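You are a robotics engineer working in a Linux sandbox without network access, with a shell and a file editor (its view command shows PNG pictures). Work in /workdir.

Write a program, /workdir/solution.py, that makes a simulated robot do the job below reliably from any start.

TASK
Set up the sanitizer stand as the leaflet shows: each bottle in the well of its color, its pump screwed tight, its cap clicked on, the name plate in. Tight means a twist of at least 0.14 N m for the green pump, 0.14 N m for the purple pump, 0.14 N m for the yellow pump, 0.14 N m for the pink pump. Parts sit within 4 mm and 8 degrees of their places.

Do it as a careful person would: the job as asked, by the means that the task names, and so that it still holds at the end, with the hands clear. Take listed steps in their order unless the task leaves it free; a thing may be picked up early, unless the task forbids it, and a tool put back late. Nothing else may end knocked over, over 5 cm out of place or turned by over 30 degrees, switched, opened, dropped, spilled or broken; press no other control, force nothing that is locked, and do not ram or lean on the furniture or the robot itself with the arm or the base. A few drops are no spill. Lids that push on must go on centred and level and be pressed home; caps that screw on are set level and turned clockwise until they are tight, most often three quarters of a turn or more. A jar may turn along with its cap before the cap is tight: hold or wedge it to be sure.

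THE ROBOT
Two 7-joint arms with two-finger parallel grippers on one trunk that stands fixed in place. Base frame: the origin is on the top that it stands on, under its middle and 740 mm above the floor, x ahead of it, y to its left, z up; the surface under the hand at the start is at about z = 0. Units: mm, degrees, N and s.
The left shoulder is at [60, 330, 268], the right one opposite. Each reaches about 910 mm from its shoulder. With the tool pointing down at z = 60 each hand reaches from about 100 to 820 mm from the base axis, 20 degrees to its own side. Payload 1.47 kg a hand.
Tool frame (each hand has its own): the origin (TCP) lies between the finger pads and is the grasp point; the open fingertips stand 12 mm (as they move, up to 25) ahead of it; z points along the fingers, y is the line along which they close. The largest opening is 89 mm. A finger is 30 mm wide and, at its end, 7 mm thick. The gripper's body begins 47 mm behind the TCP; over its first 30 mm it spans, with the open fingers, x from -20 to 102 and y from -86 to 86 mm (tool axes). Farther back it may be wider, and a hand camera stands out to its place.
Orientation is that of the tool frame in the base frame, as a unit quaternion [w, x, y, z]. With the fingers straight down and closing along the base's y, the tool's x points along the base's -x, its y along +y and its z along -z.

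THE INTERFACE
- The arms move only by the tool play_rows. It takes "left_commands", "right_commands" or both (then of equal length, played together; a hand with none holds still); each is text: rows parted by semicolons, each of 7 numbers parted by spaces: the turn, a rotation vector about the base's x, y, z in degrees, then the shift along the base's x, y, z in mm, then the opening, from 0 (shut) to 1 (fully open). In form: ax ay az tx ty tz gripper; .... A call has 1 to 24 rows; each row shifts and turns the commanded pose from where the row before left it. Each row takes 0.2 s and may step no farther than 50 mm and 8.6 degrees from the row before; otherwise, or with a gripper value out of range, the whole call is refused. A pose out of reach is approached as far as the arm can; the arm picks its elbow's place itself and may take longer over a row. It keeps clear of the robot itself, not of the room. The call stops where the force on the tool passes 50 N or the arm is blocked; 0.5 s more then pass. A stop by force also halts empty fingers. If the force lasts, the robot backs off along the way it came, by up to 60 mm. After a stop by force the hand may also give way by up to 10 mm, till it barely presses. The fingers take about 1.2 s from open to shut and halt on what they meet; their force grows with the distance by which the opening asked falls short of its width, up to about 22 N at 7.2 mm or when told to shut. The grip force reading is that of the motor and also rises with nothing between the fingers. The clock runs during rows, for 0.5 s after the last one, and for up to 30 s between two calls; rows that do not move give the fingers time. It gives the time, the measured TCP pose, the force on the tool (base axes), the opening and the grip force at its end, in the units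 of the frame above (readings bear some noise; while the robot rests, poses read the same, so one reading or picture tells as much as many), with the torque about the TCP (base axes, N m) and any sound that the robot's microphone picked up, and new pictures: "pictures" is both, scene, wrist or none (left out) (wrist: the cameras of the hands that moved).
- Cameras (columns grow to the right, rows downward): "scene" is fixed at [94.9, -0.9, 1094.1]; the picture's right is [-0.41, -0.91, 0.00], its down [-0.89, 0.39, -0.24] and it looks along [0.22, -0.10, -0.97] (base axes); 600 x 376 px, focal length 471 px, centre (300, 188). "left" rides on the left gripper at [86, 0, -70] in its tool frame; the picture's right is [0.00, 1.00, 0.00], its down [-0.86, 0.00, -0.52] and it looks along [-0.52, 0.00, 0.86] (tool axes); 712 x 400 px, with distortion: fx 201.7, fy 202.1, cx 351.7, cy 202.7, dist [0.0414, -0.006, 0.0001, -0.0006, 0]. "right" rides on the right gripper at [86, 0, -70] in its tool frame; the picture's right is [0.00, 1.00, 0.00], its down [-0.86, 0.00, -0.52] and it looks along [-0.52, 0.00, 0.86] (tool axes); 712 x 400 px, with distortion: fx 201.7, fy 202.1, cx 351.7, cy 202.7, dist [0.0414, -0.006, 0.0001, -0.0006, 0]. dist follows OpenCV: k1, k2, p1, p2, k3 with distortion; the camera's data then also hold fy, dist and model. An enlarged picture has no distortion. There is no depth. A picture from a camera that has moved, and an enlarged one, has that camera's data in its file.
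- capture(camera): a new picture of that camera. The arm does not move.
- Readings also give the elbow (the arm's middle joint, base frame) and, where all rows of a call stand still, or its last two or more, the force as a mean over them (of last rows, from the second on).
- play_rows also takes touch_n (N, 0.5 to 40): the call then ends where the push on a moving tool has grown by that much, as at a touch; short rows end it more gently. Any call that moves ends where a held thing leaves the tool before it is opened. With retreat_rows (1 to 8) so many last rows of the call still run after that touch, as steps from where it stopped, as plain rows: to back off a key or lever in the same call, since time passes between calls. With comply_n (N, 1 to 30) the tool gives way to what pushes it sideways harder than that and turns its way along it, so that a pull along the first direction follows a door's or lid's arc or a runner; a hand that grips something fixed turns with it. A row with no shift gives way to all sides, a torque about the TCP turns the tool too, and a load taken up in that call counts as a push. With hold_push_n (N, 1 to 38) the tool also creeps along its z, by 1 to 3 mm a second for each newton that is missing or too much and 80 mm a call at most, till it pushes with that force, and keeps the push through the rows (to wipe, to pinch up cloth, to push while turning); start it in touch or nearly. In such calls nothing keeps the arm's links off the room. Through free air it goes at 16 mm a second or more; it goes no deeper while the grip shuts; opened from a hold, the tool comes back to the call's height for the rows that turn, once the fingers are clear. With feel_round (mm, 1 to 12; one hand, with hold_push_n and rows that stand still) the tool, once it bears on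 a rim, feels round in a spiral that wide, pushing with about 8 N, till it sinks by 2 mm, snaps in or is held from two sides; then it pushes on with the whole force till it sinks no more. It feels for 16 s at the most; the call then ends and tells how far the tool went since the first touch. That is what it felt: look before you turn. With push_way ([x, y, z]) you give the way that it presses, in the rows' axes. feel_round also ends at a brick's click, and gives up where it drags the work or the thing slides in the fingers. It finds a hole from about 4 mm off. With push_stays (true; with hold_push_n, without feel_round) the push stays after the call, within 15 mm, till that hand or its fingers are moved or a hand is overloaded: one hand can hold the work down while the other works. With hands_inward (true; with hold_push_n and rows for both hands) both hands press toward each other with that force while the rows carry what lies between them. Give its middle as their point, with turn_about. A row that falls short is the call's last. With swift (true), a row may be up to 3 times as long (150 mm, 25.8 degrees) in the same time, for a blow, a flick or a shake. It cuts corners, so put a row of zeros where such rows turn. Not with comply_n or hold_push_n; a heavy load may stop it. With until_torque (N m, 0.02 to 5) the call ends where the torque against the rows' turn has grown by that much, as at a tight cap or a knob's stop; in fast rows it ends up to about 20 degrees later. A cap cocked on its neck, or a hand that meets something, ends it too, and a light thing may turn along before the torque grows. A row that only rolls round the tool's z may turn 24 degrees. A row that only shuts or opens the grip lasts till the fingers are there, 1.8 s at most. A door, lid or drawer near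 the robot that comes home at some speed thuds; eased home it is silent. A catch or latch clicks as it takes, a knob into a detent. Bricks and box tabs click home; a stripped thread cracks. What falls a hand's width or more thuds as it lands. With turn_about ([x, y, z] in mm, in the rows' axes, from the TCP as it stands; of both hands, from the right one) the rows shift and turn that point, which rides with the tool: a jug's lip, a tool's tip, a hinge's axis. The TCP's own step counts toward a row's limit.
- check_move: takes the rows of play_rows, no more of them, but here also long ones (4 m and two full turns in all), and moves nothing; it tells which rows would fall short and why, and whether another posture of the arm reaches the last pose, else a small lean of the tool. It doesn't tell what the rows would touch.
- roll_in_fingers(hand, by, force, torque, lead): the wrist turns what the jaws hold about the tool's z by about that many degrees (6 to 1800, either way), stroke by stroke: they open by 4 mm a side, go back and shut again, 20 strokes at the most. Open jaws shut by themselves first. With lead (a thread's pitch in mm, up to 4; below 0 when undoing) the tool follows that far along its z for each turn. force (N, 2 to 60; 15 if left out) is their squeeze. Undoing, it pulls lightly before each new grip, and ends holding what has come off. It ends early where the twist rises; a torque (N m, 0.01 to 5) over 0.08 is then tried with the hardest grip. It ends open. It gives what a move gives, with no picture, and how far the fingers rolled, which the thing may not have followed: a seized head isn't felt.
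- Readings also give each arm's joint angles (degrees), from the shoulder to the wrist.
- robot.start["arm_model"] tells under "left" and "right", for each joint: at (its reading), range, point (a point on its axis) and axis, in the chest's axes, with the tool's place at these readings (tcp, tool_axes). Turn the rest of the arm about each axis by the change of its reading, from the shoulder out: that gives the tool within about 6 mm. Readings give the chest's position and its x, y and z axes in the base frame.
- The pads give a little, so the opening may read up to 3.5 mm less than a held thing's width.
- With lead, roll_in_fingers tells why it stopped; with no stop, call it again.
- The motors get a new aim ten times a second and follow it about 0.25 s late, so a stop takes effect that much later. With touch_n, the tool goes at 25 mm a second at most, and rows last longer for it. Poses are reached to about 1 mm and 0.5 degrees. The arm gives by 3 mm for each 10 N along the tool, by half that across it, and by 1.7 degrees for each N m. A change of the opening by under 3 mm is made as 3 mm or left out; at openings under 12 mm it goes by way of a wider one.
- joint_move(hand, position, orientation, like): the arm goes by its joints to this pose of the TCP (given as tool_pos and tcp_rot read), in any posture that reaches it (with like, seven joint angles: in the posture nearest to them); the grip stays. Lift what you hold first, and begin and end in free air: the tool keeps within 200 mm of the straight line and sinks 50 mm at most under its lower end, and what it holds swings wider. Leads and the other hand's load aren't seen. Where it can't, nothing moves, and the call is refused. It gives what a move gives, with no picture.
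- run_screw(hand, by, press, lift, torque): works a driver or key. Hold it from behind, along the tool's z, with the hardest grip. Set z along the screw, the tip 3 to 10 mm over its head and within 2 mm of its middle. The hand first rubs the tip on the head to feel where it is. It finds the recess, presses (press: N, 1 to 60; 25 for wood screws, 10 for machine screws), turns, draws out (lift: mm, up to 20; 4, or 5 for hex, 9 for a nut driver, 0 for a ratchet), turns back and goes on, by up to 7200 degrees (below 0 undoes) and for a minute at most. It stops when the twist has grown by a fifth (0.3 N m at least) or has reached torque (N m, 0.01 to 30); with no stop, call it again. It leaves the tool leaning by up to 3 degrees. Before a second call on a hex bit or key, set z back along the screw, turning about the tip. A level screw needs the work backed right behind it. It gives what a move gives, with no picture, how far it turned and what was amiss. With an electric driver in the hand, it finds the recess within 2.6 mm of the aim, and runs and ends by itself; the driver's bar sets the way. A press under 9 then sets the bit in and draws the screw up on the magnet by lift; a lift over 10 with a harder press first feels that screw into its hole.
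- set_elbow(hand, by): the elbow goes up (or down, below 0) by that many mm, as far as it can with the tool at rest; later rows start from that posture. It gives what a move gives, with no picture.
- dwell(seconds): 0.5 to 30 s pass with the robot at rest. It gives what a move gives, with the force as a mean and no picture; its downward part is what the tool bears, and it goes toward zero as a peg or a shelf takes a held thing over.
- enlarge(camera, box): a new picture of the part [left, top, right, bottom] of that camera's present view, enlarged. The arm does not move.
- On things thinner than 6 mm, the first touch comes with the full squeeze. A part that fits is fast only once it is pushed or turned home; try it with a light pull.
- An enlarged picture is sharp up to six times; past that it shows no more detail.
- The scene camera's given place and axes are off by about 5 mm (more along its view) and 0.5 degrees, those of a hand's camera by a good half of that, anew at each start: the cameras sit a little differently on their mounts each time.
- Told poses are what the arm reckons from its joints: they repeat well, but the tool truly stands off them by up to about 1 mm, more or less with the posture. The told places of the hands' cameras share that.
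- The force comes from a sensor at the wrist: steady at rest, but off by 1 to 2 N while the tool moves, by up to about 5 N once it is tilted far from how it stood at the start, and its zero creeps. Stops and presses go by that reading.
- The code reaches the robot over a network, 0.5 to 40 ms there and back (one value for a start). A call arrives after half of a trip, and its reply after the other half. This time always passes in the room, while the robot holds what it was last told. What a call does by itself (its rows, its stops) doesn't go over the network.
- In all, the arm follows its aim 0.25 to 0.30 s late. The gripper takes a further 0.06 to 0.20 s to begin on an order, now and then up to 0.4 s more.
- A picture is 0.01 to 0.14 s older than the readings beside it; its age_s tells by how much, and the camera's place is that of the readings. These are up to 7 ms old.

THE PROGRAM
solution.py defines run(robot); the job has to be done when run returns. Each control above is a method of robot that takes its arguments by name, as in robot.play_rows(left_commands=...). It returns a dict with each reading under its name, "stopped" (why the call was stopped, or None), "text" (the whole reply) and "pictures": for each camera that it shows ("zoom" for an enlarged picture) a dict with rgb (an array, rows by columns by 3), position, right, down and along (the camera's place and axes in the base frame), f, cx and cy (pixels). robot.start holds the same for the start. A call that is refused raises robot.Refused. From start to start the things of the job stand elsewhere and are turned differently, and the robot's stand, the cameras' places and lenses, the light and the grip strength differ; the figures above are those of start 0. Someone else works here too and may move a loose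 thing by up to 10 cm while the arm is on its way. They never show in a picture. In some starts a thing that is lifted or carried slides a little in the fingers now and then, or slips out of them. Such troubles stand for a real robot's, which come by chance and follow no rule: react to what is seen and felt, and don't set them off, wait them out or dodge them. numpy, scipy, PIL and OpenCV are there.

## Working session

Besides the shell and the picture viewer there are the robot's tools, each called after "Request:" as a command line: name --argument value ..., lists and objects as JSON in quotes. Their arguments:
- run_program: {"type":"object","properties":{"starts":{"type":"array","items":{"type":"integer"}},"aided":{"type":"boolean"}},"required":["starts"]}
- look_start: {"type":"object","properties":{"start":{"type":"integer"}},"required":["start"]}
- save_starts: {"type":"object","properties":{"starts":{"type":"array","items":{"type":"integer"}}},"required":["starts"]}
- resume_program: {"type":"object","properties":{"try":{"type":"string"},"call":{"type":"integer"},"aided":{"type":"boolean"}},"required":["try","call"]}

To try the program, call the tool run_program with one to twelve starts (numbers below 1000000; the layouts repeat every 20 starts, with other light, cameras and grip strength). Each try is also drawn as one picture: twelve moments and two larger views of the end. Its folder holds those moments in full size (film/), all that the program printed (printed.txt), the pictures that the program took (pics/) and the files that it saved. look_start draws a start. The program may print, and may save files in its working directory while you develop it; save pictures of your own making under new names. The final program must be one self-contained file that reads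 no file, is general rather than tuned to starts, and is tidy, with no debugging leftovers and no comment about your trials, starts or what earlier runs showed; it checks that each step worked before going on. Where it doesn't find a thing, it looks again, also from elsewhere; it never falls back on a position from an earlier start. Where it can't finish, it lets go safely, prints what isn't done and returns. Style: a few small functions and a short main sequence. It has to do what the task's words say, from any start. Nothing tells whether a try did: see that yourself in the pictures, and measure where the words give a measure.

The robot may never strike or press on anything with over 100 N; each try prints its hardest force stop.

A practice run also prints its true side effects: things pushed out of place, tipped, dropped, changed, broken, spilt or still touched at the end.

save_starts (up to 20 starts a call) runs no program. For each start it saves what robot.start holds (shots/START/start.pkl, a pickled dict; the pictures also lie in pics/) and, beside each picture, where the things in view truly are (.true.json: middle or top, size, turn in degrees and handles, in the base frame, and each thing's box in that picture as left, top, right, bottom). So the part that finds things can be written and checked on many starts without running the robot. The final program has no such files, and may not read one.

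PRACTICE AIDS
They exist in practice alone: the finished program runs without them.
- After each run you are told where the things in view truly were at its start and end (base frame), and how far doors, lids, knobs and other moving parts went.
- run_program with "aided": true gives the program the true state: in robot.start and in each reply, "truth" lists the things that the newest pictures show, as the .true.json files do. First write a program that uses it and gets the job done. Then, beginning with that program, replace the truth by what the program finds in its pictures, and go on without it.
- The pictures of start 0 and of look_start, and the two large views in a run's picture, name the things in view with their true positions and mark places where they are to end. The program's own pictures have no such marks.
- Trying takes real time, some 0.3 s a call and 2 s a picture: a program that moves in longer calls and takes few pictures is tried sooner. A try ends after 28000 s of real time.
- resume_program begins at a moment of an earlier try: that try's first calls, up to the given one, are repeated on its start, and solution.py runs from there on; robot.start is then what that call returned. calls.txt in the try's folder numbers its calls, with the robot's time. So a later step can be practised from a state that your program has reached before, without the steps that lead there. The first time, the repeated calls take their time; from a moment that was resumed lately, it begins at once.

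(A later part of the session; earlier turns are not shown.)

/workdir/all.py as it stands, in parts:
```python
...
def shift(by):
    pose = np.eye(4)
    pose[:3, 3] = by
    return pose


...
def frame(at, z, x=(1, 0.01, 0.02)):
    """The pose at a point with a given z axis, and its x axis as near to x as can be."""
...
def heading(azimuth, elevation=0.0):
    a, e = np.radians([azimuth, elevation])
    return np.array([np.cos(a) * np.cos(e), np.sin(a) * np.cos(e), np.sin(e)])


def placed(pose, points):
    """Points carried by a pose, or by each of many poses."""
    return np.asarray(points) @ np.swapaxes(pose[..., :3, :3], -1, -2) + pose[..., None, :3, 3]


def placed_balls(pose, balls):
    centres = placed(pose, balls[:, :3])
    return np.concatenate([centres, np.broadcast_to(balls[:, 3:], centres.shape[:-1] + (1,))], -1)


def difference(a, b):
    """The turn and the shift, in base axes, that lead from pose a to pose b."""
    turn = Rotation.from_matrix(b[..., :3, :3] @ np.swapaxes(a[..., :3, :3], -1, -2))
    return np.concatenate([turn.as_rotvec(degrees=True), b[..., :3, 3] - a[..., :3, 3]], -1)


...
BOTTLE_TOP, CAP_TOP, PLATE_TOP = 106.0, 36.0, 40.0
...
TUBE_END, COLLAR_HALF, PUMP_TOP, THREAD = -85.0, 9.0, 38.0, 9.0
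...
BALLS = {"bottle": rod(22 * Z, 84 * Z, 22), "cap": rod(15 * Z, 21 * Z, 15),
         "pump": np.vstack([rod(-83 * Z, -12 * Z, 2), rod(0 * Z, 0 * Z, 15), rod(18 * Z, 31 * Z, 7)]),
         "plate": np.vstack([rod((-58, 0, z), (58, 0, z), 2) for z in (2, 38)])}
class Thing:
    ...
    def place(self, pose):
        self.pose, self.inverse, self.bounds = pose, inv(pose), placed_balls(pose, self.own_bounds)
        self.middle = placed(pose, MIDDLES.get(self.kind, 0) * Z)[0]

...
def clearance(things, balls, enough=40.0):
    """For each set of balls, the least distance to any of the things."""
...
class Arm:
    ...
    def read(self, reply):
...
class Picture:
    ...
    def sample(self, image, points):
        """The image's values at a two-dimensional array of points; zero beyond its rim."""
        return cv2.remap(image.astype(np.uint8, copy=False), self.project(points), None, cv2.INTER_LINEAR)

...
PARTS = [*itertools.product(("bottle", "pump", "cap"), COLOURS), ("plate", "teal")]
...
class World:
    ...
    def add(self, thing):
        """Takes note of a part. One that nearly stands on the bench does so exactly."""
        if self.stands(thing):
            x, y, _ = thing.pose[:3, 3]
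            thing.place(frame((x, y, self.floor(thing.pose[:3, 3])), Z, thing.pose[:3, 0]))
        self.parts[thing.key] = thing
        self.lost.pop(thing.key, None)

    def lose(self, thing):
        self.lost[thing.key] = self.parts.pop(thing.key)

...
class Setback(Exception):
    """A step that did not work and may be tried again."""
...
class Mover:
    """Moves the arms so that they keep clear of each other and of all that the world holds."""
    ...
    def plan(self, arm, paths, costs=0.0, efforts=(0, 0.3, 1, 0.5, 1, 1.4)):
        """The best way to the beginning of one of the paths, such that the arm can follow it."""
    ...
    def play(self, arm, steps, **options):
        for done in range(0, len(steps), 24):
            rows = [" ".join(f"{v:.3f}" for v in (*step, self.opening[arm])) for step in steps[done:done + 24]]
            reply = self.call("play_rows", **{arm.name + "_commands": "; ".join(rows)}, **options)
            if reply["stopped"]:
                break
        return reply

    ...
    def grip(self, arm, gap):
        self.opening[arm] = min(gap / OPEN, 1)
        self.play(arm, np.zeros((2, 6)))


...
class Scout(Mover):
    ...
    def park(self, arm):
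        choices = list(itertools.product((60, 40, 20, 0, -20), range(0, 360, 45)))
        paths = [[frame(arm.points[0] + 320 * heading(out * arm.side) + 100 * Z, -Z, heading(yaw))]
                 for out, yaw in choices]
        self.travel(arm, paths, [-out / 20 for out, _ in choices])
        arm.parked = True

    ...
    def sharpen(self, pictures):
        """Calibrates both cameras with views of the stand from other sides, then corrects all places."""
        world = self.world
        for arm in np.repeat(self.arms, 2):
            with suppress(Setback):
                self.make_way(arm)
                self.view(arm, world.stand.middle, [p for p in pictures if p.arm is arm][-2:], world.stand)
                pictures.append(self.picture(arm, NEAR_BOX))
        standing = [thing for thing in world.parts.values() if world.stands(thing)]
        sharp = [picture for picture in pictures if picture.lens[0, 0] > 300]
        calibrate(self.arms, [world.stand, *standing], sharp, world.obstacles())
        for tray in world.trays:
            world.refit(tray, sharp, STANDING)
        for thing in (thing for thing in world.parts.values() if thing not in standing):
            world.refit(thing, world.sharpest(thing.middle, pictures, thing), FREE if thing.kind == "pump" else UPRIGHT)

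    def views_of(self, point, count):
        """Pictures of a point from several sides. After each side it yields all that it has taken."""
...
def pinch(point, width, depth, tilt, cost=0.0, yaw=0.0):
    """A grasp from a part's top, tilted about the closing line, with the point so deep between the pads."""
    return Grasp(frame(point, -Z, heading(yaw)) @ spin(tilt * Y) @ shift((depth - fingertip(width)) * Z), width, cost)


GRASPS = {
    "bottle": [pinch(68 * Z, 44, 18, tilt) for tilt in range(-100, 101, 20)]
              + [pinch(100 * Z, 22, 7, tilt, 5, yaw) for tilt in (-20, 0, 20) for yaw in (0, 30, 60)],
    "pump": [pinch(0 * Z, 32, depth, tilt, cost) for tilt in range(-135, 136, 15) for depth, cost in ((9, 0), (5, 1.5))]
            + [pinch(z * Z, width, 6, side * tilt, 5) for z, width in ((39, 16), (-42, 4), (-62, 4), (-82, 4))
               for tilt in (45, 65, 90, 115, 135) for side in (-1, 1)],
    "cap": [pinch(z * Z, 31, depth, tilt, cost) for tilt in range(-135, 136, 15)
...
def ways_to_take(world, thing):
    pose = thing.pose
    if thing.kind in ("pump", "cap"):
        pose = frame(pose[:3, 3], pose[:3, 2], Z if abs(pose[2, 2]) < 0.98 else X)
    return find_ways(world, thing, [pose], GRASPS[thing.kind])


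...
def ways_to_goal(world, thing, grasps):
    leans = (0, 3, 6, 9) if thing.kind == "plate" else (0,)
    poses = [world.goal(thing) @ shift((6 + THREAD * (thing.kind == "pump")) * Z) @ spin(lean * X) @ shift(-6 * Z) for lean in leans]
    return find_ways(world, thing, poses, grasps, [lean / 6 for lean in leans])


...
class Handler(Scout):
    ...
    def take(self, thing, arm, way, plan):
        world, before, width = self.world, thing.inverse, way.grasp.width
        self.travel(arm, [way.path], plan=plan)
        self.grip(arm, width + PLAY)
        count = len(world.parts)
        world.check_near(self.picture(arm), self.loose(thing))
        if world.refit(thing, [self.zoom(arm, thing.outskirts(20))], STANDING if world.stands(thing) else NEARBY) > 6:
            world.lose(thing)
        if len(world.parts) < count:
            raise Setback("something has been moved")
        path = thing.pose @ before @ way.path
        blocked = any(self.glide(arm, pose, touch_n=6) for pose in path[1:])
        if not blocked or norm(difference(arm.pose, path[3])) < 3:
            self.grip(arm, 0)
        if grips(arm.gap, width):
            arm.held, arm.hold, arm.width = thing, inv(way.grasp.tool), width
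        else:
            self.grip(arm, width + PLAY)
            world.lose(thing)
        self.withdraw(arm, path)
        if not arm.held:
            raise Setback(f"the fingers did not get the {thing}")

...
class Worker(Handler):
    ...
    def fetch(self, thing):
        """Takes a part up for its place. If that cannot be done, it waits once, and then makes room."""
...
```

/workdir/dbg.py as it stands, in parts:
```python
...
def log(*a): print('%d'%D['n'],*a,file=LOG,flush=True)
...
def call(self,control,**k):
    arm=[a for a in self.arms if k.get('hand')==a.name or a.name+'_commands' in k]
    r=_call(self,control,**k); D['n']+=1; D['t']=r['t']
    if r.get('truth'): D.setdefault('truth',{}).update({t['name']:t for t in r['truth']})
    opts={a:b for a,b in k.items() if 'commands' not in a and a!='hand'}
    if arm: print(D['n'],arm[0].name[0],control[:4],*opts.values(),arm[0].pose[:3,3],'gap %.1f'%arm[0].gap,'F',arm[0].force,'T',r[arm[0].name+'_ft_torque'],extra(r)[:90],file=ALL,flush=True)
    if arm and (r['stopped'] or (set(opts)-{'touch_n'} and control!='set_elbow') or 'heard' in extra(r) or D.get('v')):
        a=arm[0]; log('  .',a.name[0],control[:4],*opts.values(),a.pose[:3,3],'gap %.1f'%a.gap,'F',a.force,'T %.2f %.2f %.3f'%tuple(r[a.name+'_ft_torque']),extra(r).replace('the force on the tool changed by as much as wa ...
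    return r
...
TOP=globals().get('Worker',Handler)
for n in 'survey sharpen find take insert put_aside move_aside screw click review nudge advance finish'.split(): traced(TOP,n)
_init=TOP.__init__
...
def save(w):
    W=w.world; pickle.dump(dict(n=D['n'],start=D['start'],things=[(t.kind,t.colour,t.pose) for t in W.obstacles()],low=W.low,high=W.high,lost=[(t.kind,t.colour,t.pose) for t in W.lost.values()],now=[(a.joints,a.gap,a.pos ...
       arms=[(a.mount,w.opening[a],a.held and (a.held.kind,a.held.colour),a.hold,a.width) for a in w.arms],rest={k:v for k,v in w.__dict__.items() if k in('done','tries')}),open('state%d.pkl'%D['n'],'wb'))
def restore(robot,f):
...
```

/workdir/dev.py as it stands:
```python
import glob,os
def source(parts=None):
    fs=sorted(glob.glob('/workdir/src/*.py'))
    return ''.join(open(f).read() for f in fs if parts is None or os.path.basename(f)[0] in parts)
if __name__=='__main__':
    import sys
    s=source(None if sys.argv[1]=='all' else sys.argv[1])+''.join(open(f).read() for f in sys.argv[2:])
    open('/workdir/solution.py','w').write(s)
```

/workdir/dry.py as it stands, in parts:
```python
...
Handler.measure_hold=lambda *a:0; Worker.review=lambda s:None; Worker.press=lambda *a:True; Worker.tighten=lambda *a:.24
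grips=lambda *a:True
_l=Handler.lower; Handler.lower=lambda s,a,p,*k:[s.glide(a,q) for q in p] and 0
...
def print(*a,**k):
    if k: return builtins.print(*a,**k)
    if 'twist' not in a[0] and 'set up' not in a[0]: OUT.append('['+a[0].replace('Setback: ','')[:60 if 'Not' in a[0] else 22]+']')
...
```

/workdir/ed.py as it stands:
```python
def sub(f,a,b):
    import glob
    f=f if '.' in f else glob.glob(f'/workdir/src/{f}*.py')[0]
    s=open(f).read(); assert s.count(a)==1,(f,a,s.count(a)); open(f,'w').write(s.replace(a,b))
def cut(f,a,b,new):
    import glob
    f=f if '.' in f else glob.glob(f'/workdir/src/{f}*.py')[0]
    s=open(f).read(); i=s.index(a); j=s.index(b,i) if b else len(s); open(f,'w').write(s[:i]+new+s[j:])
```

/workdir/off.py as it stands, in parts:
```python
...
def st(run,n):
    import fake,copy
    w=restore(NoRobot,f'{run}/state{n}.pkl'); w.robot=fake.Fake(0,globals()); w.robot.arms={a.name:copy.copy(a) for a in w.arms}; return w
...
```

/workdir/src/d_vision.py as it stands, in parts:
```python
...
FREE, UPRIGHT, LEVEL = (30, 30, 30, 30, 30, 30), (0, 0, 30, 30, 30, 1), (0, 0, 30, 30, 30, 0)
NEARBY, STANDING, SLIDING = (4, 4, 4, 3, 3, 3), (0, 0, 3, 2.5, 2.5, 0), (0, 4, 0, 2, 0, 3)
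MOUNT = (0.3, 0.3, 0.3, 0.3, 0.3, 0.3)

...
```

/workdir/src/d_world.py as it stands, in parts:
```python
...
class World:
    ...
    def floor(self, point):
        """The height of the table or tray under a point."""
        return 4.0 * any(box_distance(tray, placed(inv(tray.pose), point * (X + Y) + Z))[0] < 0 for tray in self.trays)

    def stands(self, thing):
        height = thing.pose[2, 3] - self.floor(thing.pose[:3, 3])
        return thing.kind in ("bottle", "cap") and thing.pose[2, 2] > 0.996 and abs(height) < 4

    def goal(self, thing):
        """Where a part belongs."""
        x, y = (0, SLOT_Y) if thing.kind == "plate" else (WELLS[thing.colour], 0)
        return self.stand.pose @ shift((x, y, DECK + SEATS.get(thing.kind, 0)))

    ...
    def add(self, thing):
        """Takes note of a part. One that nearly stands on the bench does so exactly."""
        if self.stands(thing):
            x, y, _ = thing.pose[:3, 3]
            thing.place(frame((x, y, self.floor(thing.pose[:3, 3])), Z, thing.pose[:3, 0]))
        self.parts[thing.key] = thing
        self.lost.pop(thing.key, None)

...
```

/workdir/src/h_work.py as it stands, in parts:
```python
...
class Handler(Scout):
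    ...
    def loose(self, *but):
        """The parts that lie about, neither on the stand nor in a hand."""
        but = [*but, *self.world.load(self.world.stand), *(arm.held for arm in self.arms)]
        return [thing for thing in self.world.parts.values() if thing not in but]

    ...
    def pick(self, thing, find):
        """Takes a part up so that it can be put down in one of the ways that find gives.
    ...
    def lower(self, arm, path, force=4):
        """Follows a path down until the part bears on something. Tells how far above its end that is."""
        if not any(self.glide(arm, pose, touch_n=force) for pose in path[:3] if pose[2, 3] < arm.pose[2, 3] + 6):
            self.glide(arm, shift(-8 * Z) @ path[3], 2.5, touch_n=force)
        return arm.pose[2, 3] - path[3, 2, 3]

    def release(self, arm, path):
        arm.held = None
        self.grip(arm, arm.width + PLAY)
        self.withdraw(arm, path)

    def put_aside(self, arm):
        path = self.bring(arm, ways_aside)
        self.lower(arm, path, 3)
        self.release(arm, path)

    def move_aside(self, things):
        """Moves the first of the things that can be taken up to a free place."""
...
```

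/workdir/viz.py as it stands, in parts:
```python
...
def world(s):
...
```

```bash
cd /workdir && grep -H "fit take .* pump" runs/027_*/log.txt | sed 's/runs.027_start//; s/.log.txt//; s/fit take//; s/  */ /g; s/\[ /[/g; s/ pump//' | awk '{print}' | sed 's/\[[^]]*\] at//' | cut -c1-100
```

```text
0:134 yellow q 0.67 n 96  [313.2 -313.8 34.6] err [-0.2 1. 1.2] tilt 131
0:216 green q 0.90 n 97  [484.5 -284.7 19.6] err [-0.3 0.4 -0.4] tilt 90
0:238 purple q 0.84 n 107  [418.4 -198.8 15.5] err [0.5 0.4 0.2] tilt 89
0:258 pink q 0.88 n 103  [494.1 -243. 19.8] err [-1. 0.2 -0.2] tilt 90
0:326 green q 0.87 n 105  [439.7 -586.4 14.7] err [-1.6 1. -0.7] tilt 89
0:395 purple q 0.93 n 103  [398.2 214. 18.8] err [-1. 0.6 -0.6] tilt 89
10:130 yellow q 0.89 n 104  [328.5 -233.5 18.8] err [-0.4 0.6 -0.6] tilt 87
10:195 pink q 0.84 n 102  [444. -125.8 19.4] err [-0. 0.2 0.7] tilt 87
10:266 green q 0.93 n 103  [270.8 -48.5 15.3] err [-0.5 -0.3 -0.2] tilt 89
10:284 purple q 0.88 n 92  [429. 9.7 16.9] err [0.7 -0.4 -0.4] tilt 106
10:308 green q 0.90 n 99  [400.8 382.1 15.9] err [0.6 -1.3 -4.4] tilt 90
10:379 purple q 0.86 n 104  [346.2 -383.3 15.1] err [-0.2 -0.1 -0.2] tilt 89
11:132 green q 0.86 n 98  [376.4 -92.7 16.7] err [-0.6 -0.4 -0.5] tilt 106
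11:200 purple q 0.90 n 96  [240.3 -466. 19. ] err [-0.9 1.2 -0.3] tilt 87
11:273 yellow q 0.87 n 103  [251.1 -305. 18.9] err [-0.1 0.1 -1.1] tilt 90
11:341 pink q 0.85 n 103  [417.5 -417. 18.9] err [0.1 -0. -0.1] tilt 87
12:134 green q 0.90 n 104  [208.5 -182.4 18.9] err [0.7 0.3 -0.5] tilt 87
12:210 purple q 0.84 n 103  [452.7 -12.9 16.2] err [0.1 0.9 0.3] tilt 90
12:297 yellow q 0.89 n 104  [437.3 -306.7 19.7] err [0.4 -0. 0.4] tilt 87
12:315 yellow q 0.85 n 106  [435.3 -276.3 19.1] err [-0.3 -1.5 -0.9] tilt 90
12:407 pink q 0.82 n 84  [338.2 -151.1 19. ] err [1.1 -0. -0.2] tilt 87
12:426 pink q 0.92 n 97  [371.3 494.9 19.4] err [-0.6 -0.8 -0.7] tilt 90
12:446 pink q 0.89 n 105  [314.7 443.3 21. ] err [-0.6 -0.4 -0.5] tilt 106
15:132 purple q 0.86 n 108  [239.2 30.7 15.4] err [0.2 -0.5 -0.1] tilt 88
15:202 yellow q 0.90 n 103  [494.6 -19.5 13.8] err [-0.2 0.6 -2.1] tilt 89
15:267 green q 0.87 n 105  [210. -283.9 28.4] err [1. 0.4 0.9] tilt 116
15:306 green q 0.62 n 99  [413.6 393.8 19.1] err [0.7 -2.5 -0. ] tilt 89
18:138 green q 0.91 n 104  [478.1 -315.5 19.8] err [0.3 -0.5 0.5] tilt 87
18:234 yellow q 0.89 n 84  [292.4 -264.6 19.7] err [0.1 0.6 0.4] tilt 87
18:300 pink q 0.79 n 105  [241.1 -218.3 21.2] err [-0.3 -0.5 2. ] tilt 90
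18:376 purple q 0.81 n 75  [369.7 -160.6 15.5] err [0.2 -0.7 0.4] tilt 88
18:397 purple q 0.91 n 103  [390.1 244.7 17.3] err [-1.6 1.3 -2.6] tilt 90
2:110 pink q 0.88 n 91  [378.1 1.1 35.3] err [-0.3 0.4 0.1] tilt 66
2:164 green q 0.85 n 108  [458.8 -97.1 19.7] err [-0.8 -0.5 0.8] tilt 87
2:244 purple q 0.89 n 96  [464.9 -208.8 19.7] err [-0.6 -0.1 0.8] tilt 87
2:316 pink q 0.94 n 97  [398.5 404.1 19.8] err [-1.4 -0. -0.3] tilt 90
2:383 yellow q 0.88 n 100  [437. -286.1 18.9] err [-1.1 -1.2 -0.5] tilt 87
2:405 yellow q 0.92 n 103  [400.1 401.6 18.1] err [0.1 -0.3 -1.9] tilt 90
3:132 green q 0.87 n 88  [448.1 -227.1 18.8] err [-2.9 -0.2 -0.6] tilt 87
3:201 purple q 0.86 n 104  [306.1 -228. 19. ] err [-1.2 -0.3 -0.1] tilt 87
3:275 yellow q 0.86 n 108  [248.4 -355.3 19.1] err [-1.5 0.3 -0.1] tilt 87
3:348 pink q 0.78 n 81  [354.9 -350. 22.1] err [-2.2 -1.2 4. ] tilt 87
3:372 pink q 0.82 n 96  [355. -347.3 19. ] err [-1.8 0.2 -0.3] tilt 87
3:397 pink q 0.93 n 106  [400.6 320.1 18.6] err [-0.9 -0.8 -1.4] tilt 90
6:128 purple q 0.88 n 102  [478. -390.8 17.8] err [-2.1 0.1 -1.8] tilt 87
6:197 yellow q 0.89 n 90  [246. -354.3 20.3] err [0.7 0.9 1.3] tilt 87
6:267 pink q 0.79 n 98  [288.3 -522.9 16.1] err [-0. 0.1 0.9] tilt 89
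6:352 green q 0.91 n 107  [519.4 -152. 13.9] err [-2.1 -0.8 -2.7] tilt 90
6:372 green q 0.93 n 100  [421.2 295.3 17.6] err [0.8 -0.6 -2. ] tilt 89
7:131 green q 0.83 n 83  [436.7 -229.1 19.3] err [-1.2 0.5 -0.3] tilt 89
7:225 purple q 0.84 n 107  [181.4 99.4 17.2] err [-0.2 -0.3 -0.6] tilt 106
7:292 yellow q 0.81 n 104  [209.6 -454.1 19. ] err [-0.9 0.5 -0.9] tilt 90
7:358 pink q 0.88 n 97  [464.8 27.2 16.3] err [-0.4 0.1 -0.9] tilt 106
```

```bash
cd /workdir && python3 - <<'E'
from ed import sub,cut
W='/workdir/src/d_world.py'
cut(W,'    def stands(self, thing):','    def goal(self','''    def settle(self, thing):
        """Sets a part that nearly rests on the bench exactly on it. Tells how freely it may be fitted."""
        at, (x, _, z) = thing.pose[:3, 3], thing.pose[:3, :3].T
        upright = thing.kind != "pump" and abs(z[2]) > 0.99
        pose = frame(at, z * Z, x) if upright else thing.pose
        height = placed(pose, thing.pieces[0].corners)[:, 2].min() - self.floor(thing.middle)
        if abs(height) > 4.5 or thing.kind == "plate" and upright:
            return NEARBY
        thing.place(shift(-height * Z) @ pose)
        return STANDING if upright else LYING

''')
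cut(W,'        """Takes note of a part. One','        self.parts[thing.key] = thing','        self.settle(thing)\n')
sub('/workdir/src/d_vision.py','''NEARBY, STANDING, SLIDING = (4, 4, 4, 3, 3, 3), (0, 0, 3, 2.5, 2.5, 0), (0, 4, 0, 2, 0, 3)
MOUNT = (0.3, 0.3, 0.3, 0.3, 0.3, 0.3)''','''NEARBY, LYING, STANDING = (4, 4, 4, 3, 3, 3), (4, 4, 4, 3, 3, 0), (0, 0, 3, 2.5, 2.5, 0)
SLIDING, MOUNT = (0, 4, 0, 2, 0, 3), (0.3, 0.3, 0.3, 0.3, 0.3, 0.3)''')
sub('f','if world.stands(thing)]','if world.settle(thing) == STANDING]')
sub('f','''FREE if thing.kind == "pump" else UPRIGHT)
''','''FREE if thing.kind == "pump" else UPRIGHT)
            world.settle(thing)
''')
sub('h','STANDING if world.stands(thing) else NEARBY','world.settle(thing)')
sub('g','''for tilt in range(-135, 136, 15) for depth, cost in ((9, 0), (5, 1.5))]
            + [pinch(z * Z, width, 6, side * tilt, 5) for z, width in ((39, 16), (-42, 4), (-62, 4), (-82, 4))
               for tilt in (45, 65, 90, 115, 135) for side in (-1, 1)],''','''for tilt in range(-150, 151, 15) for depth, cost in ((9, 0), (5, 1.5))]
            + [pinch(z * Z, width, depth, side * tilt, 11 - depth) for tilt in (30, 45, 65, 90, 115, 135, 150) for side in (-1, 1)
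               for z, width, depth in ((39, 16, 6), (-42, 4, 6), (-50, 4, 3.5), (-62, 4, 6), (-82, 4, 5))],''')
E
grep -n "stands" src/*.py; cat > /tmp/mc.py <<'E'
exec(open('/workdir/off.py').read())
w=st('027_start15',403); W=w.world; t=W.parts['pump','pink']; W.parts={t.key:t}; rack=W.trays[0]
print('rows: collar offset from bar middle; cols: yaw 0..345 (tube direction); marks: C collar, t other, . none')
for x in (0,95):
  for y in range(-60,61,12):
    s=''
    for yaw in range(0,360,20):
        P=rack.pose@frame((x,35+y,20),-heading(yaw,-3),Z); t.place(P)
        if clearance([rack],placed_balls(P,BALLS['pump']))<-1: s+=' '; continue
        ways=ways_to_take(W,t); s+='.' if not ways else 'C' if any(k.grasp.width==32 for k in ways) else 't'
    print(x,'%4d'%y,s,flush=True)
E
time OMP_NUM_THREADS=1 python3 /tmp/mc.py
```

```text
src/d_world.py:1:# ---------------------------------------------------------------- what stands where
src/d_world.py:47:        """The bench stands in a corner, with walls along its right and its far edge."""
src/d_world.py:55:        stands = [Thing("stand", pose=deck @ spin(yaw * Z) @ shift(11 * Y))
src/d_world.py:59:                        for stand in stands).thing
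rows: collar offset from bar middle; cols: yaw 0..345 (tube direction); marks: C collar, t other, . none
0  -60 tCCCCCCCCtCCCCCCCC
0  -48 ttCCCCCCtttCCCCCCt
0  -36 ttCCCCCCtttCCCCCCt
0  -24 tttCCCCttttCCCCCCt
0  -12 ..ttCttt..ttCCCCtt
0    0 .ttCCCttt.ttCCCCtt
0   12 .ttCCCttt..ttCCtt.
0   24 ttCCCCCCttttCCCttt
0   36 ttCCCCCttttCCCCCtt
0   48 ttCCCCCCtttCCCCCCt
0   60 tCCCCCCCCtCCCCCCCC
95  -60 CCC CCCCCCCCCCCCCC
95  -48 ttC CCCCttCCCCCCCt
95  -36 tt  Cttttt  CCCttt
95  -24 t   tttt.   Cttttt
95  -12    tttt.    ttttt 
95    0    tttt     tttt  
95   12   ttttt    .tttt  
95   24 ttttttC   .tttt   
95   36 ttttCCC  tttttC  t
95   48 ttCCCCCCCttCCCC Ct
95   60 CCCCCCCCCCCCCCC CC
real	2m21.827s
user	2m13.121s
sys	0m0.161s
```

```bash
cd /workdir && python3 - <<'E'
from ed import sub,cut
sub('e','''        self.sweep(arm, way)
        return True
''','''        self.sweep(arm, way)
        return norm(difference(arm.pose, way[-1])) < 4
''')
sub('e','"""Plays a plan. Gives up where the elbow does not go as rehearsed."""','"""Plays a plan, and tells whether the arm went as rehearsed."""')
sub('e','''        return norm(change) > 1 and self.play(arm, [change / count] * count, **options)["stopped"]
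''','''        stopped = norm(change) > 1 and self.play(arm, [change / count] * count, **options)["stopped"]
        return stopped or norm(difference(arm.pose, pose)) > 4
''')
sub('e','Tells why it stopped short, if it did.','Tells whether it stopped short.')
sub('h','''    """Takes parts up and puts them down."""
''','''    """Takes parts up and puts them down."""

    def __init__(self, robot):
        super().__init__(robot)
        self.failures = Counter()
''')
sub('h','''                    later[grasp] = min(plan.cost, later.get(grasp, np.inf))''','''                    later[grasp] = min(plan.cost + 3 * self.failures[thing.key, grasp], later.get(grasp, np.inf))''')
sub('h','''        if not arm.held:
            raise Setback(f"the fingers''','''        if not arm.held:
            self.failures[thing.key, id(way.grasp)] += 1
            raise Setback(f"the fingers''')
cut('h','    def move_aside(self','# ---------------------------------------------------------------- the job' if False else '        raise Setback("there is no room for the fingers")','''    def let_go(self, arm):
        """Puts the held part down at a free place or, failing that, right below the hand."""
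        with suppress(Setback):
            self.put_aside(arm)
        if arm.held:
            path = np.linspace(arm.pose, shift(-arm.pose[2, 3] * Z) @ arm.pose, 4)
            self.lower(arm, path, 3)
            self.release(arm, path)
''')
sub('h','''        raise Setback("there is no room for the fingers")
''','')
cut('i','    def fetch(self','    def advance','''    def make_room(self, thing):
        """Moves a part to where it can be taken better, or else a part that is in its way."""
        free = ways_to_goal(self.world, thing, GRASPS[thing.kind])
        spot = placed_balls(thing.pose if free else self.world.goal(thing), BALLS[thing.kind])
        gaps = {other: clearance([other], spot, 100) for other in self.loose()}
        for other in sorted(gaps, key=gaps.get):
            if gaps[other] < 90 and (arm := self.pick(other, ways_aside)):
                return self.put_aside(arm)
        self.world.lose(thing)
        raise Setback(f"there is no room for the fingers at the {thing}")

''')
sub('i','''            if not (arm := arm or self.fetch(thing)):
                return None
''','''            if not (arm := arm or self.pick(thing, ways_to_goal)):
                return self.tries[thing.key] > 1 and self.make_room(thing)
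''')
sub('i','''                if arm.held:
                    self.put_aside(arm)
                self.park(arm)''','''                if arm.held:
                    self.let_go(arm)
                self.park(arm)''')
sub('i','''            self.missed.add(thing.key)
''','''            self.missed.add(thing.key)
            if thing.kind == "cap" and height > 22:
                arm.hold = arm.hold @ UPSIDE_DOWN
''')
sub('g','''         "cap": [np.eye(4), frame((-18, 0, 15.5), X, Z)], ''','''         "cap": [np.eye(4), frame((-18, 0, 15.5), X, Z), UPSIDE_DOWN], ''')
sub('b','''TUBE_END, COLLAR_HALF''','''UPSIDE_DOWN = frame(CAP_TOP * Z, -Z, X)
TUBE_END, COLLAR_HALF''')
E
sed -n '/def let_go/,$p' src/h_work.py
cat > drop.py <<'E'

# ---- dev: lets chosen parts fall once, on their way
import random
_sweep=Mover.sweep; DROPS={}
def sweep(self,arm,way):
    if not DROPS:
        rg=random.Random(int(self.world.high[1]+self.arms[0].zero[0]*10)+DROP_SEED); DROPS[0]=0
        for kind,n in DROP_KINDS.items():
            for c in rg.sample([c for k,c in PARTS if k==kind],n): DROPS[kind,c]=rg.uniform(.05,.62)
    if arm.held and arm.held.key in DROPS and len(way)>300:
        key=arm.held.key; _sweep(self,arm,way[:int(DROPS.pop(key)*450)]); log('DROP',key,arm.held.pose[:3,3],arm.held.pose[:3,2])
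        self.grip(arm,arm.width+7); self.grip(arm,0); raise Setback('dropped')
    _sweep(self,arm,way)
Mover.sweep=sweep
E
echo 'DROP_SEED=0; DROP_KINDS={"bottle":2,"cap":3,"plate":1}' > x2.py
sed -i 's/extra(r)\[:90\],file=ALL/extra(r)[:400],file=ALL/' dbg.py; sed -i "s/put_aside move_aside/put_aside make_room let_go/" dbg.py
OMP_NUM_THREADS=1 python3 dry.py 15 && python3 dev.py all dbg.py drop.py x2.py
```

```text
    def let_go(self, arm):
        """Puts the held part down at a free place or, failing that, right below the hand."""
        with suppress(Setback):
            self.put_aside(arm)
        if arm.held:
            path = np.linspace(arm.pose, shift(-arm.pose[2, 3] * Z) @ arm.pose, 4)
            self.lower(arm, path, 3)
            self.release(arm, path)

Traceback (most recent call last):
  File "/workdir/dry.py", line 28, in <module>
    for kind in ("bottle","pump","cap","plate"): w.fit_all(kind)
                                                 ~~~~~~~~~^^^^^^
  File "/workdir/all.py", line 1561, in fit_all
    self.find_lost()
    ~~~~~~~~~~~~~~^^
  File "/workdir/all.py", line 1133, in find_lost
    self.find(key)
    ~~~~~~~~~^^^^^
  File "/workdir/all.py", line 1630, in g
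    try: return f(self,*a,**k)
                ~^^^^^^^^^^^^^
  File "/workdir/all.py", line 1120, in find
    for pictures in itertools.islice(self.views_of(spot, 3), 1, None):
                    ~~~~~~~~~~~~~~~~^^^^^^^^^^^^^^^^^^^^^^^^^^^^^^^^^
  File "/workdir/all.py", line 1107, in views_of
    self.view(arms[0], point, pictures[::2])
    ~~~~~~~~~^^^^^^^^^^^^^^^^^^^^^^^^^^^^^^^
  File "/workdir/all.py", line 1061, in view
    costs += np.maximum(0, 60 - angle(eyes - point, picture.eye - point)) / 10
                                                    ^^^^^^^^^^^
AttributeError: 'NoneType' object has no attribute 'eye'
```

```bash
cd /workdir && sed -i 's/^grips=lambda \*a:True/grips=lambda *a:True; Worker.find=lambda s,k:s.world.add(s.world.lost[k])/' dry.py && OMP_NUM_THREADS=1 python3 dry.py 15 && python3 dev.py all dbg.py drop.py x2.py; X="fit check" ./G 027_start7 130 175 | cut -c1-140;  X="fit check" ./G 027_start12 295 312 | cut -c1-140
```

```text
15 BgrL4 BpuL4 ByeL3 BpiL3 PpuL19 PyeL10 PgrR9 > CpiL-1 > PgrL9 [there is no room for t] PpiL11* > PpiL9 CgrR5 CpuR4 CyeR5 CpiL4 PteL18 | sim 437 cpu 114
131 fit take green pump q 0.83 n 83 [-0.9 -0.6 0.1 -0.4 0.2 -0.5] at [436.7 -229.1 19.3] err [-1.2 0.5 -0.3] tilt 89
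137 insert right [268s sim 208]
140 fit measure_hold green pump q 0.70 n 21 [0 -4.1 0 1.1 0 -2.1] at [345.5 73.5 254.] err [1.5 -1.9 1.5]
145 fit measure_hold green pump q 0.65 n 22 [0 0 0 -0.1 0 -0.4] at [346.8 73 251.8] err [0.9 -2 0.3] tilt 3
147 fit aim stand q 0.93 n 103 [0 0 -0.1 -0.9 0.2 0.] at [331 -20.9 0.] err [-0.9 -0.2 0.]
149  r play 4 [354.8 61.8 257.4] gap 14.8 F [-0.1 0.3 1.6] touch 
150 review [299s sim 229]
157 fit review stand q 0.82 n 1129 [0 0 -0.1 1.3 0 -0.] at [332.3 -20.9 0.] err [0.4 -0.2 0.]
157 SETBACK insert the green pump does not go in
157 advance green pump [310s sim 238]
157 insert right [310s sim 238]
159 fit measure_hold green pump q 0.71 n 22 [0 0.4 0 0.2 0 0.] at [346.7 74.4 251.1] err [1.5 -1.5 0.6] tilt 4
164 fit measure_hold green pump q 0.54 n 25 [0 -0.2 0 -0.2 0 -0.] at [346.7 73.7 251.] err [-0.3 -0.4 -0.5]
166 fit aim stand q 0.90 n 143 [0 0 0.3 -1 -0.1 0.] at [331.3 -21 0.] err [-0.6 -0.4 0.]
169  r play 4 [353.8 62.6 177.9] gap 14.8 F [-0.1 0.2 1.2] touch 
173 screw green pump [332s sim 264]
297 fit take yellow pump q 0.89 n 104 [0.9 0.2 -0.4 -0.2 -0.7 -0.4] at [437.3 -306.7 19.7] err [0.4 0 0.4] tilt 87
302 insert right [507s sim 474]
303  r play [457.9 -297.1 116.2] gap 0.0 F [0.7 0.4 -0.4] the held thing left the tool 
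303 SETBACK insert the held thing left the tool; the commanded pose is now the measured one
303 find ('pump', 'yellow') [508s sim 474]
310 fit find yellow pump q 0.08 n 206 [-0.5 -0.2 1.5 -1.3 -0.8 -0.4] at [453.1 -303.3 97.1] err [21.8 -27.5 75.9] tilt 90
310 advance pink pump [520s sim 485]
310 advance yellow pump [520s sim 485]
310 take yellow pump right cost 15.4 tilt 75 slant 22 [458.1 -267.4 105.3] [440.2 -270.1 37.7] [522s sim 485]
```

```bash
cd /workdir && python3 - <<'E'
from ed import sub,cut
sub('h','self.failures = Counter()','self.failures, self.doubtful = Counter(), set()')
sub('h','''        world, before, width = self.world, thing.inverse, way.grasp.width
''','''        world, before, width = self.world, thing.inverse, way.grasp.width
        if way.grasp.cost >= MAKESHIFT:
            self.doubtful.add(thing.key)
''')
sub('i','self.done, self.missed, self.tries = set(), set(), Counter()','self.done, self.tries = set(), Counter()')
sub('i','thing.key in self.missed','thing.key in self.doubtful')
sub('i','self.missed.add','self.doubtful.add')
sub('g','PLAY = 10.0','PLAY, MAKESHIFT = 10.0, 5.0')
sub('g','pinch(100 * Z, 22, 7, tilt, 5, yaw)','pinch(100 * Z, 22, 7, tilt, MAKESHIFT, yaw)')
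sub('g','''side * tilt, 11 - depth) for tilt in (30, 45, 65, 90, 115, 135, 150) for side in (-1, 1)
''','''side * tilt, MAKESHIFT + 6 - depth)
               for tilt in (30, 45, 65, 90, 115, 135, 150) for side in (-1, 1)
''')
E
sed -i "s/if k in('done','tries')/if k in('done','tries','doubtful')/" dbg.py; python3 dev.py all dbg.py drop.py x2.py
```

```text
(no output)
```

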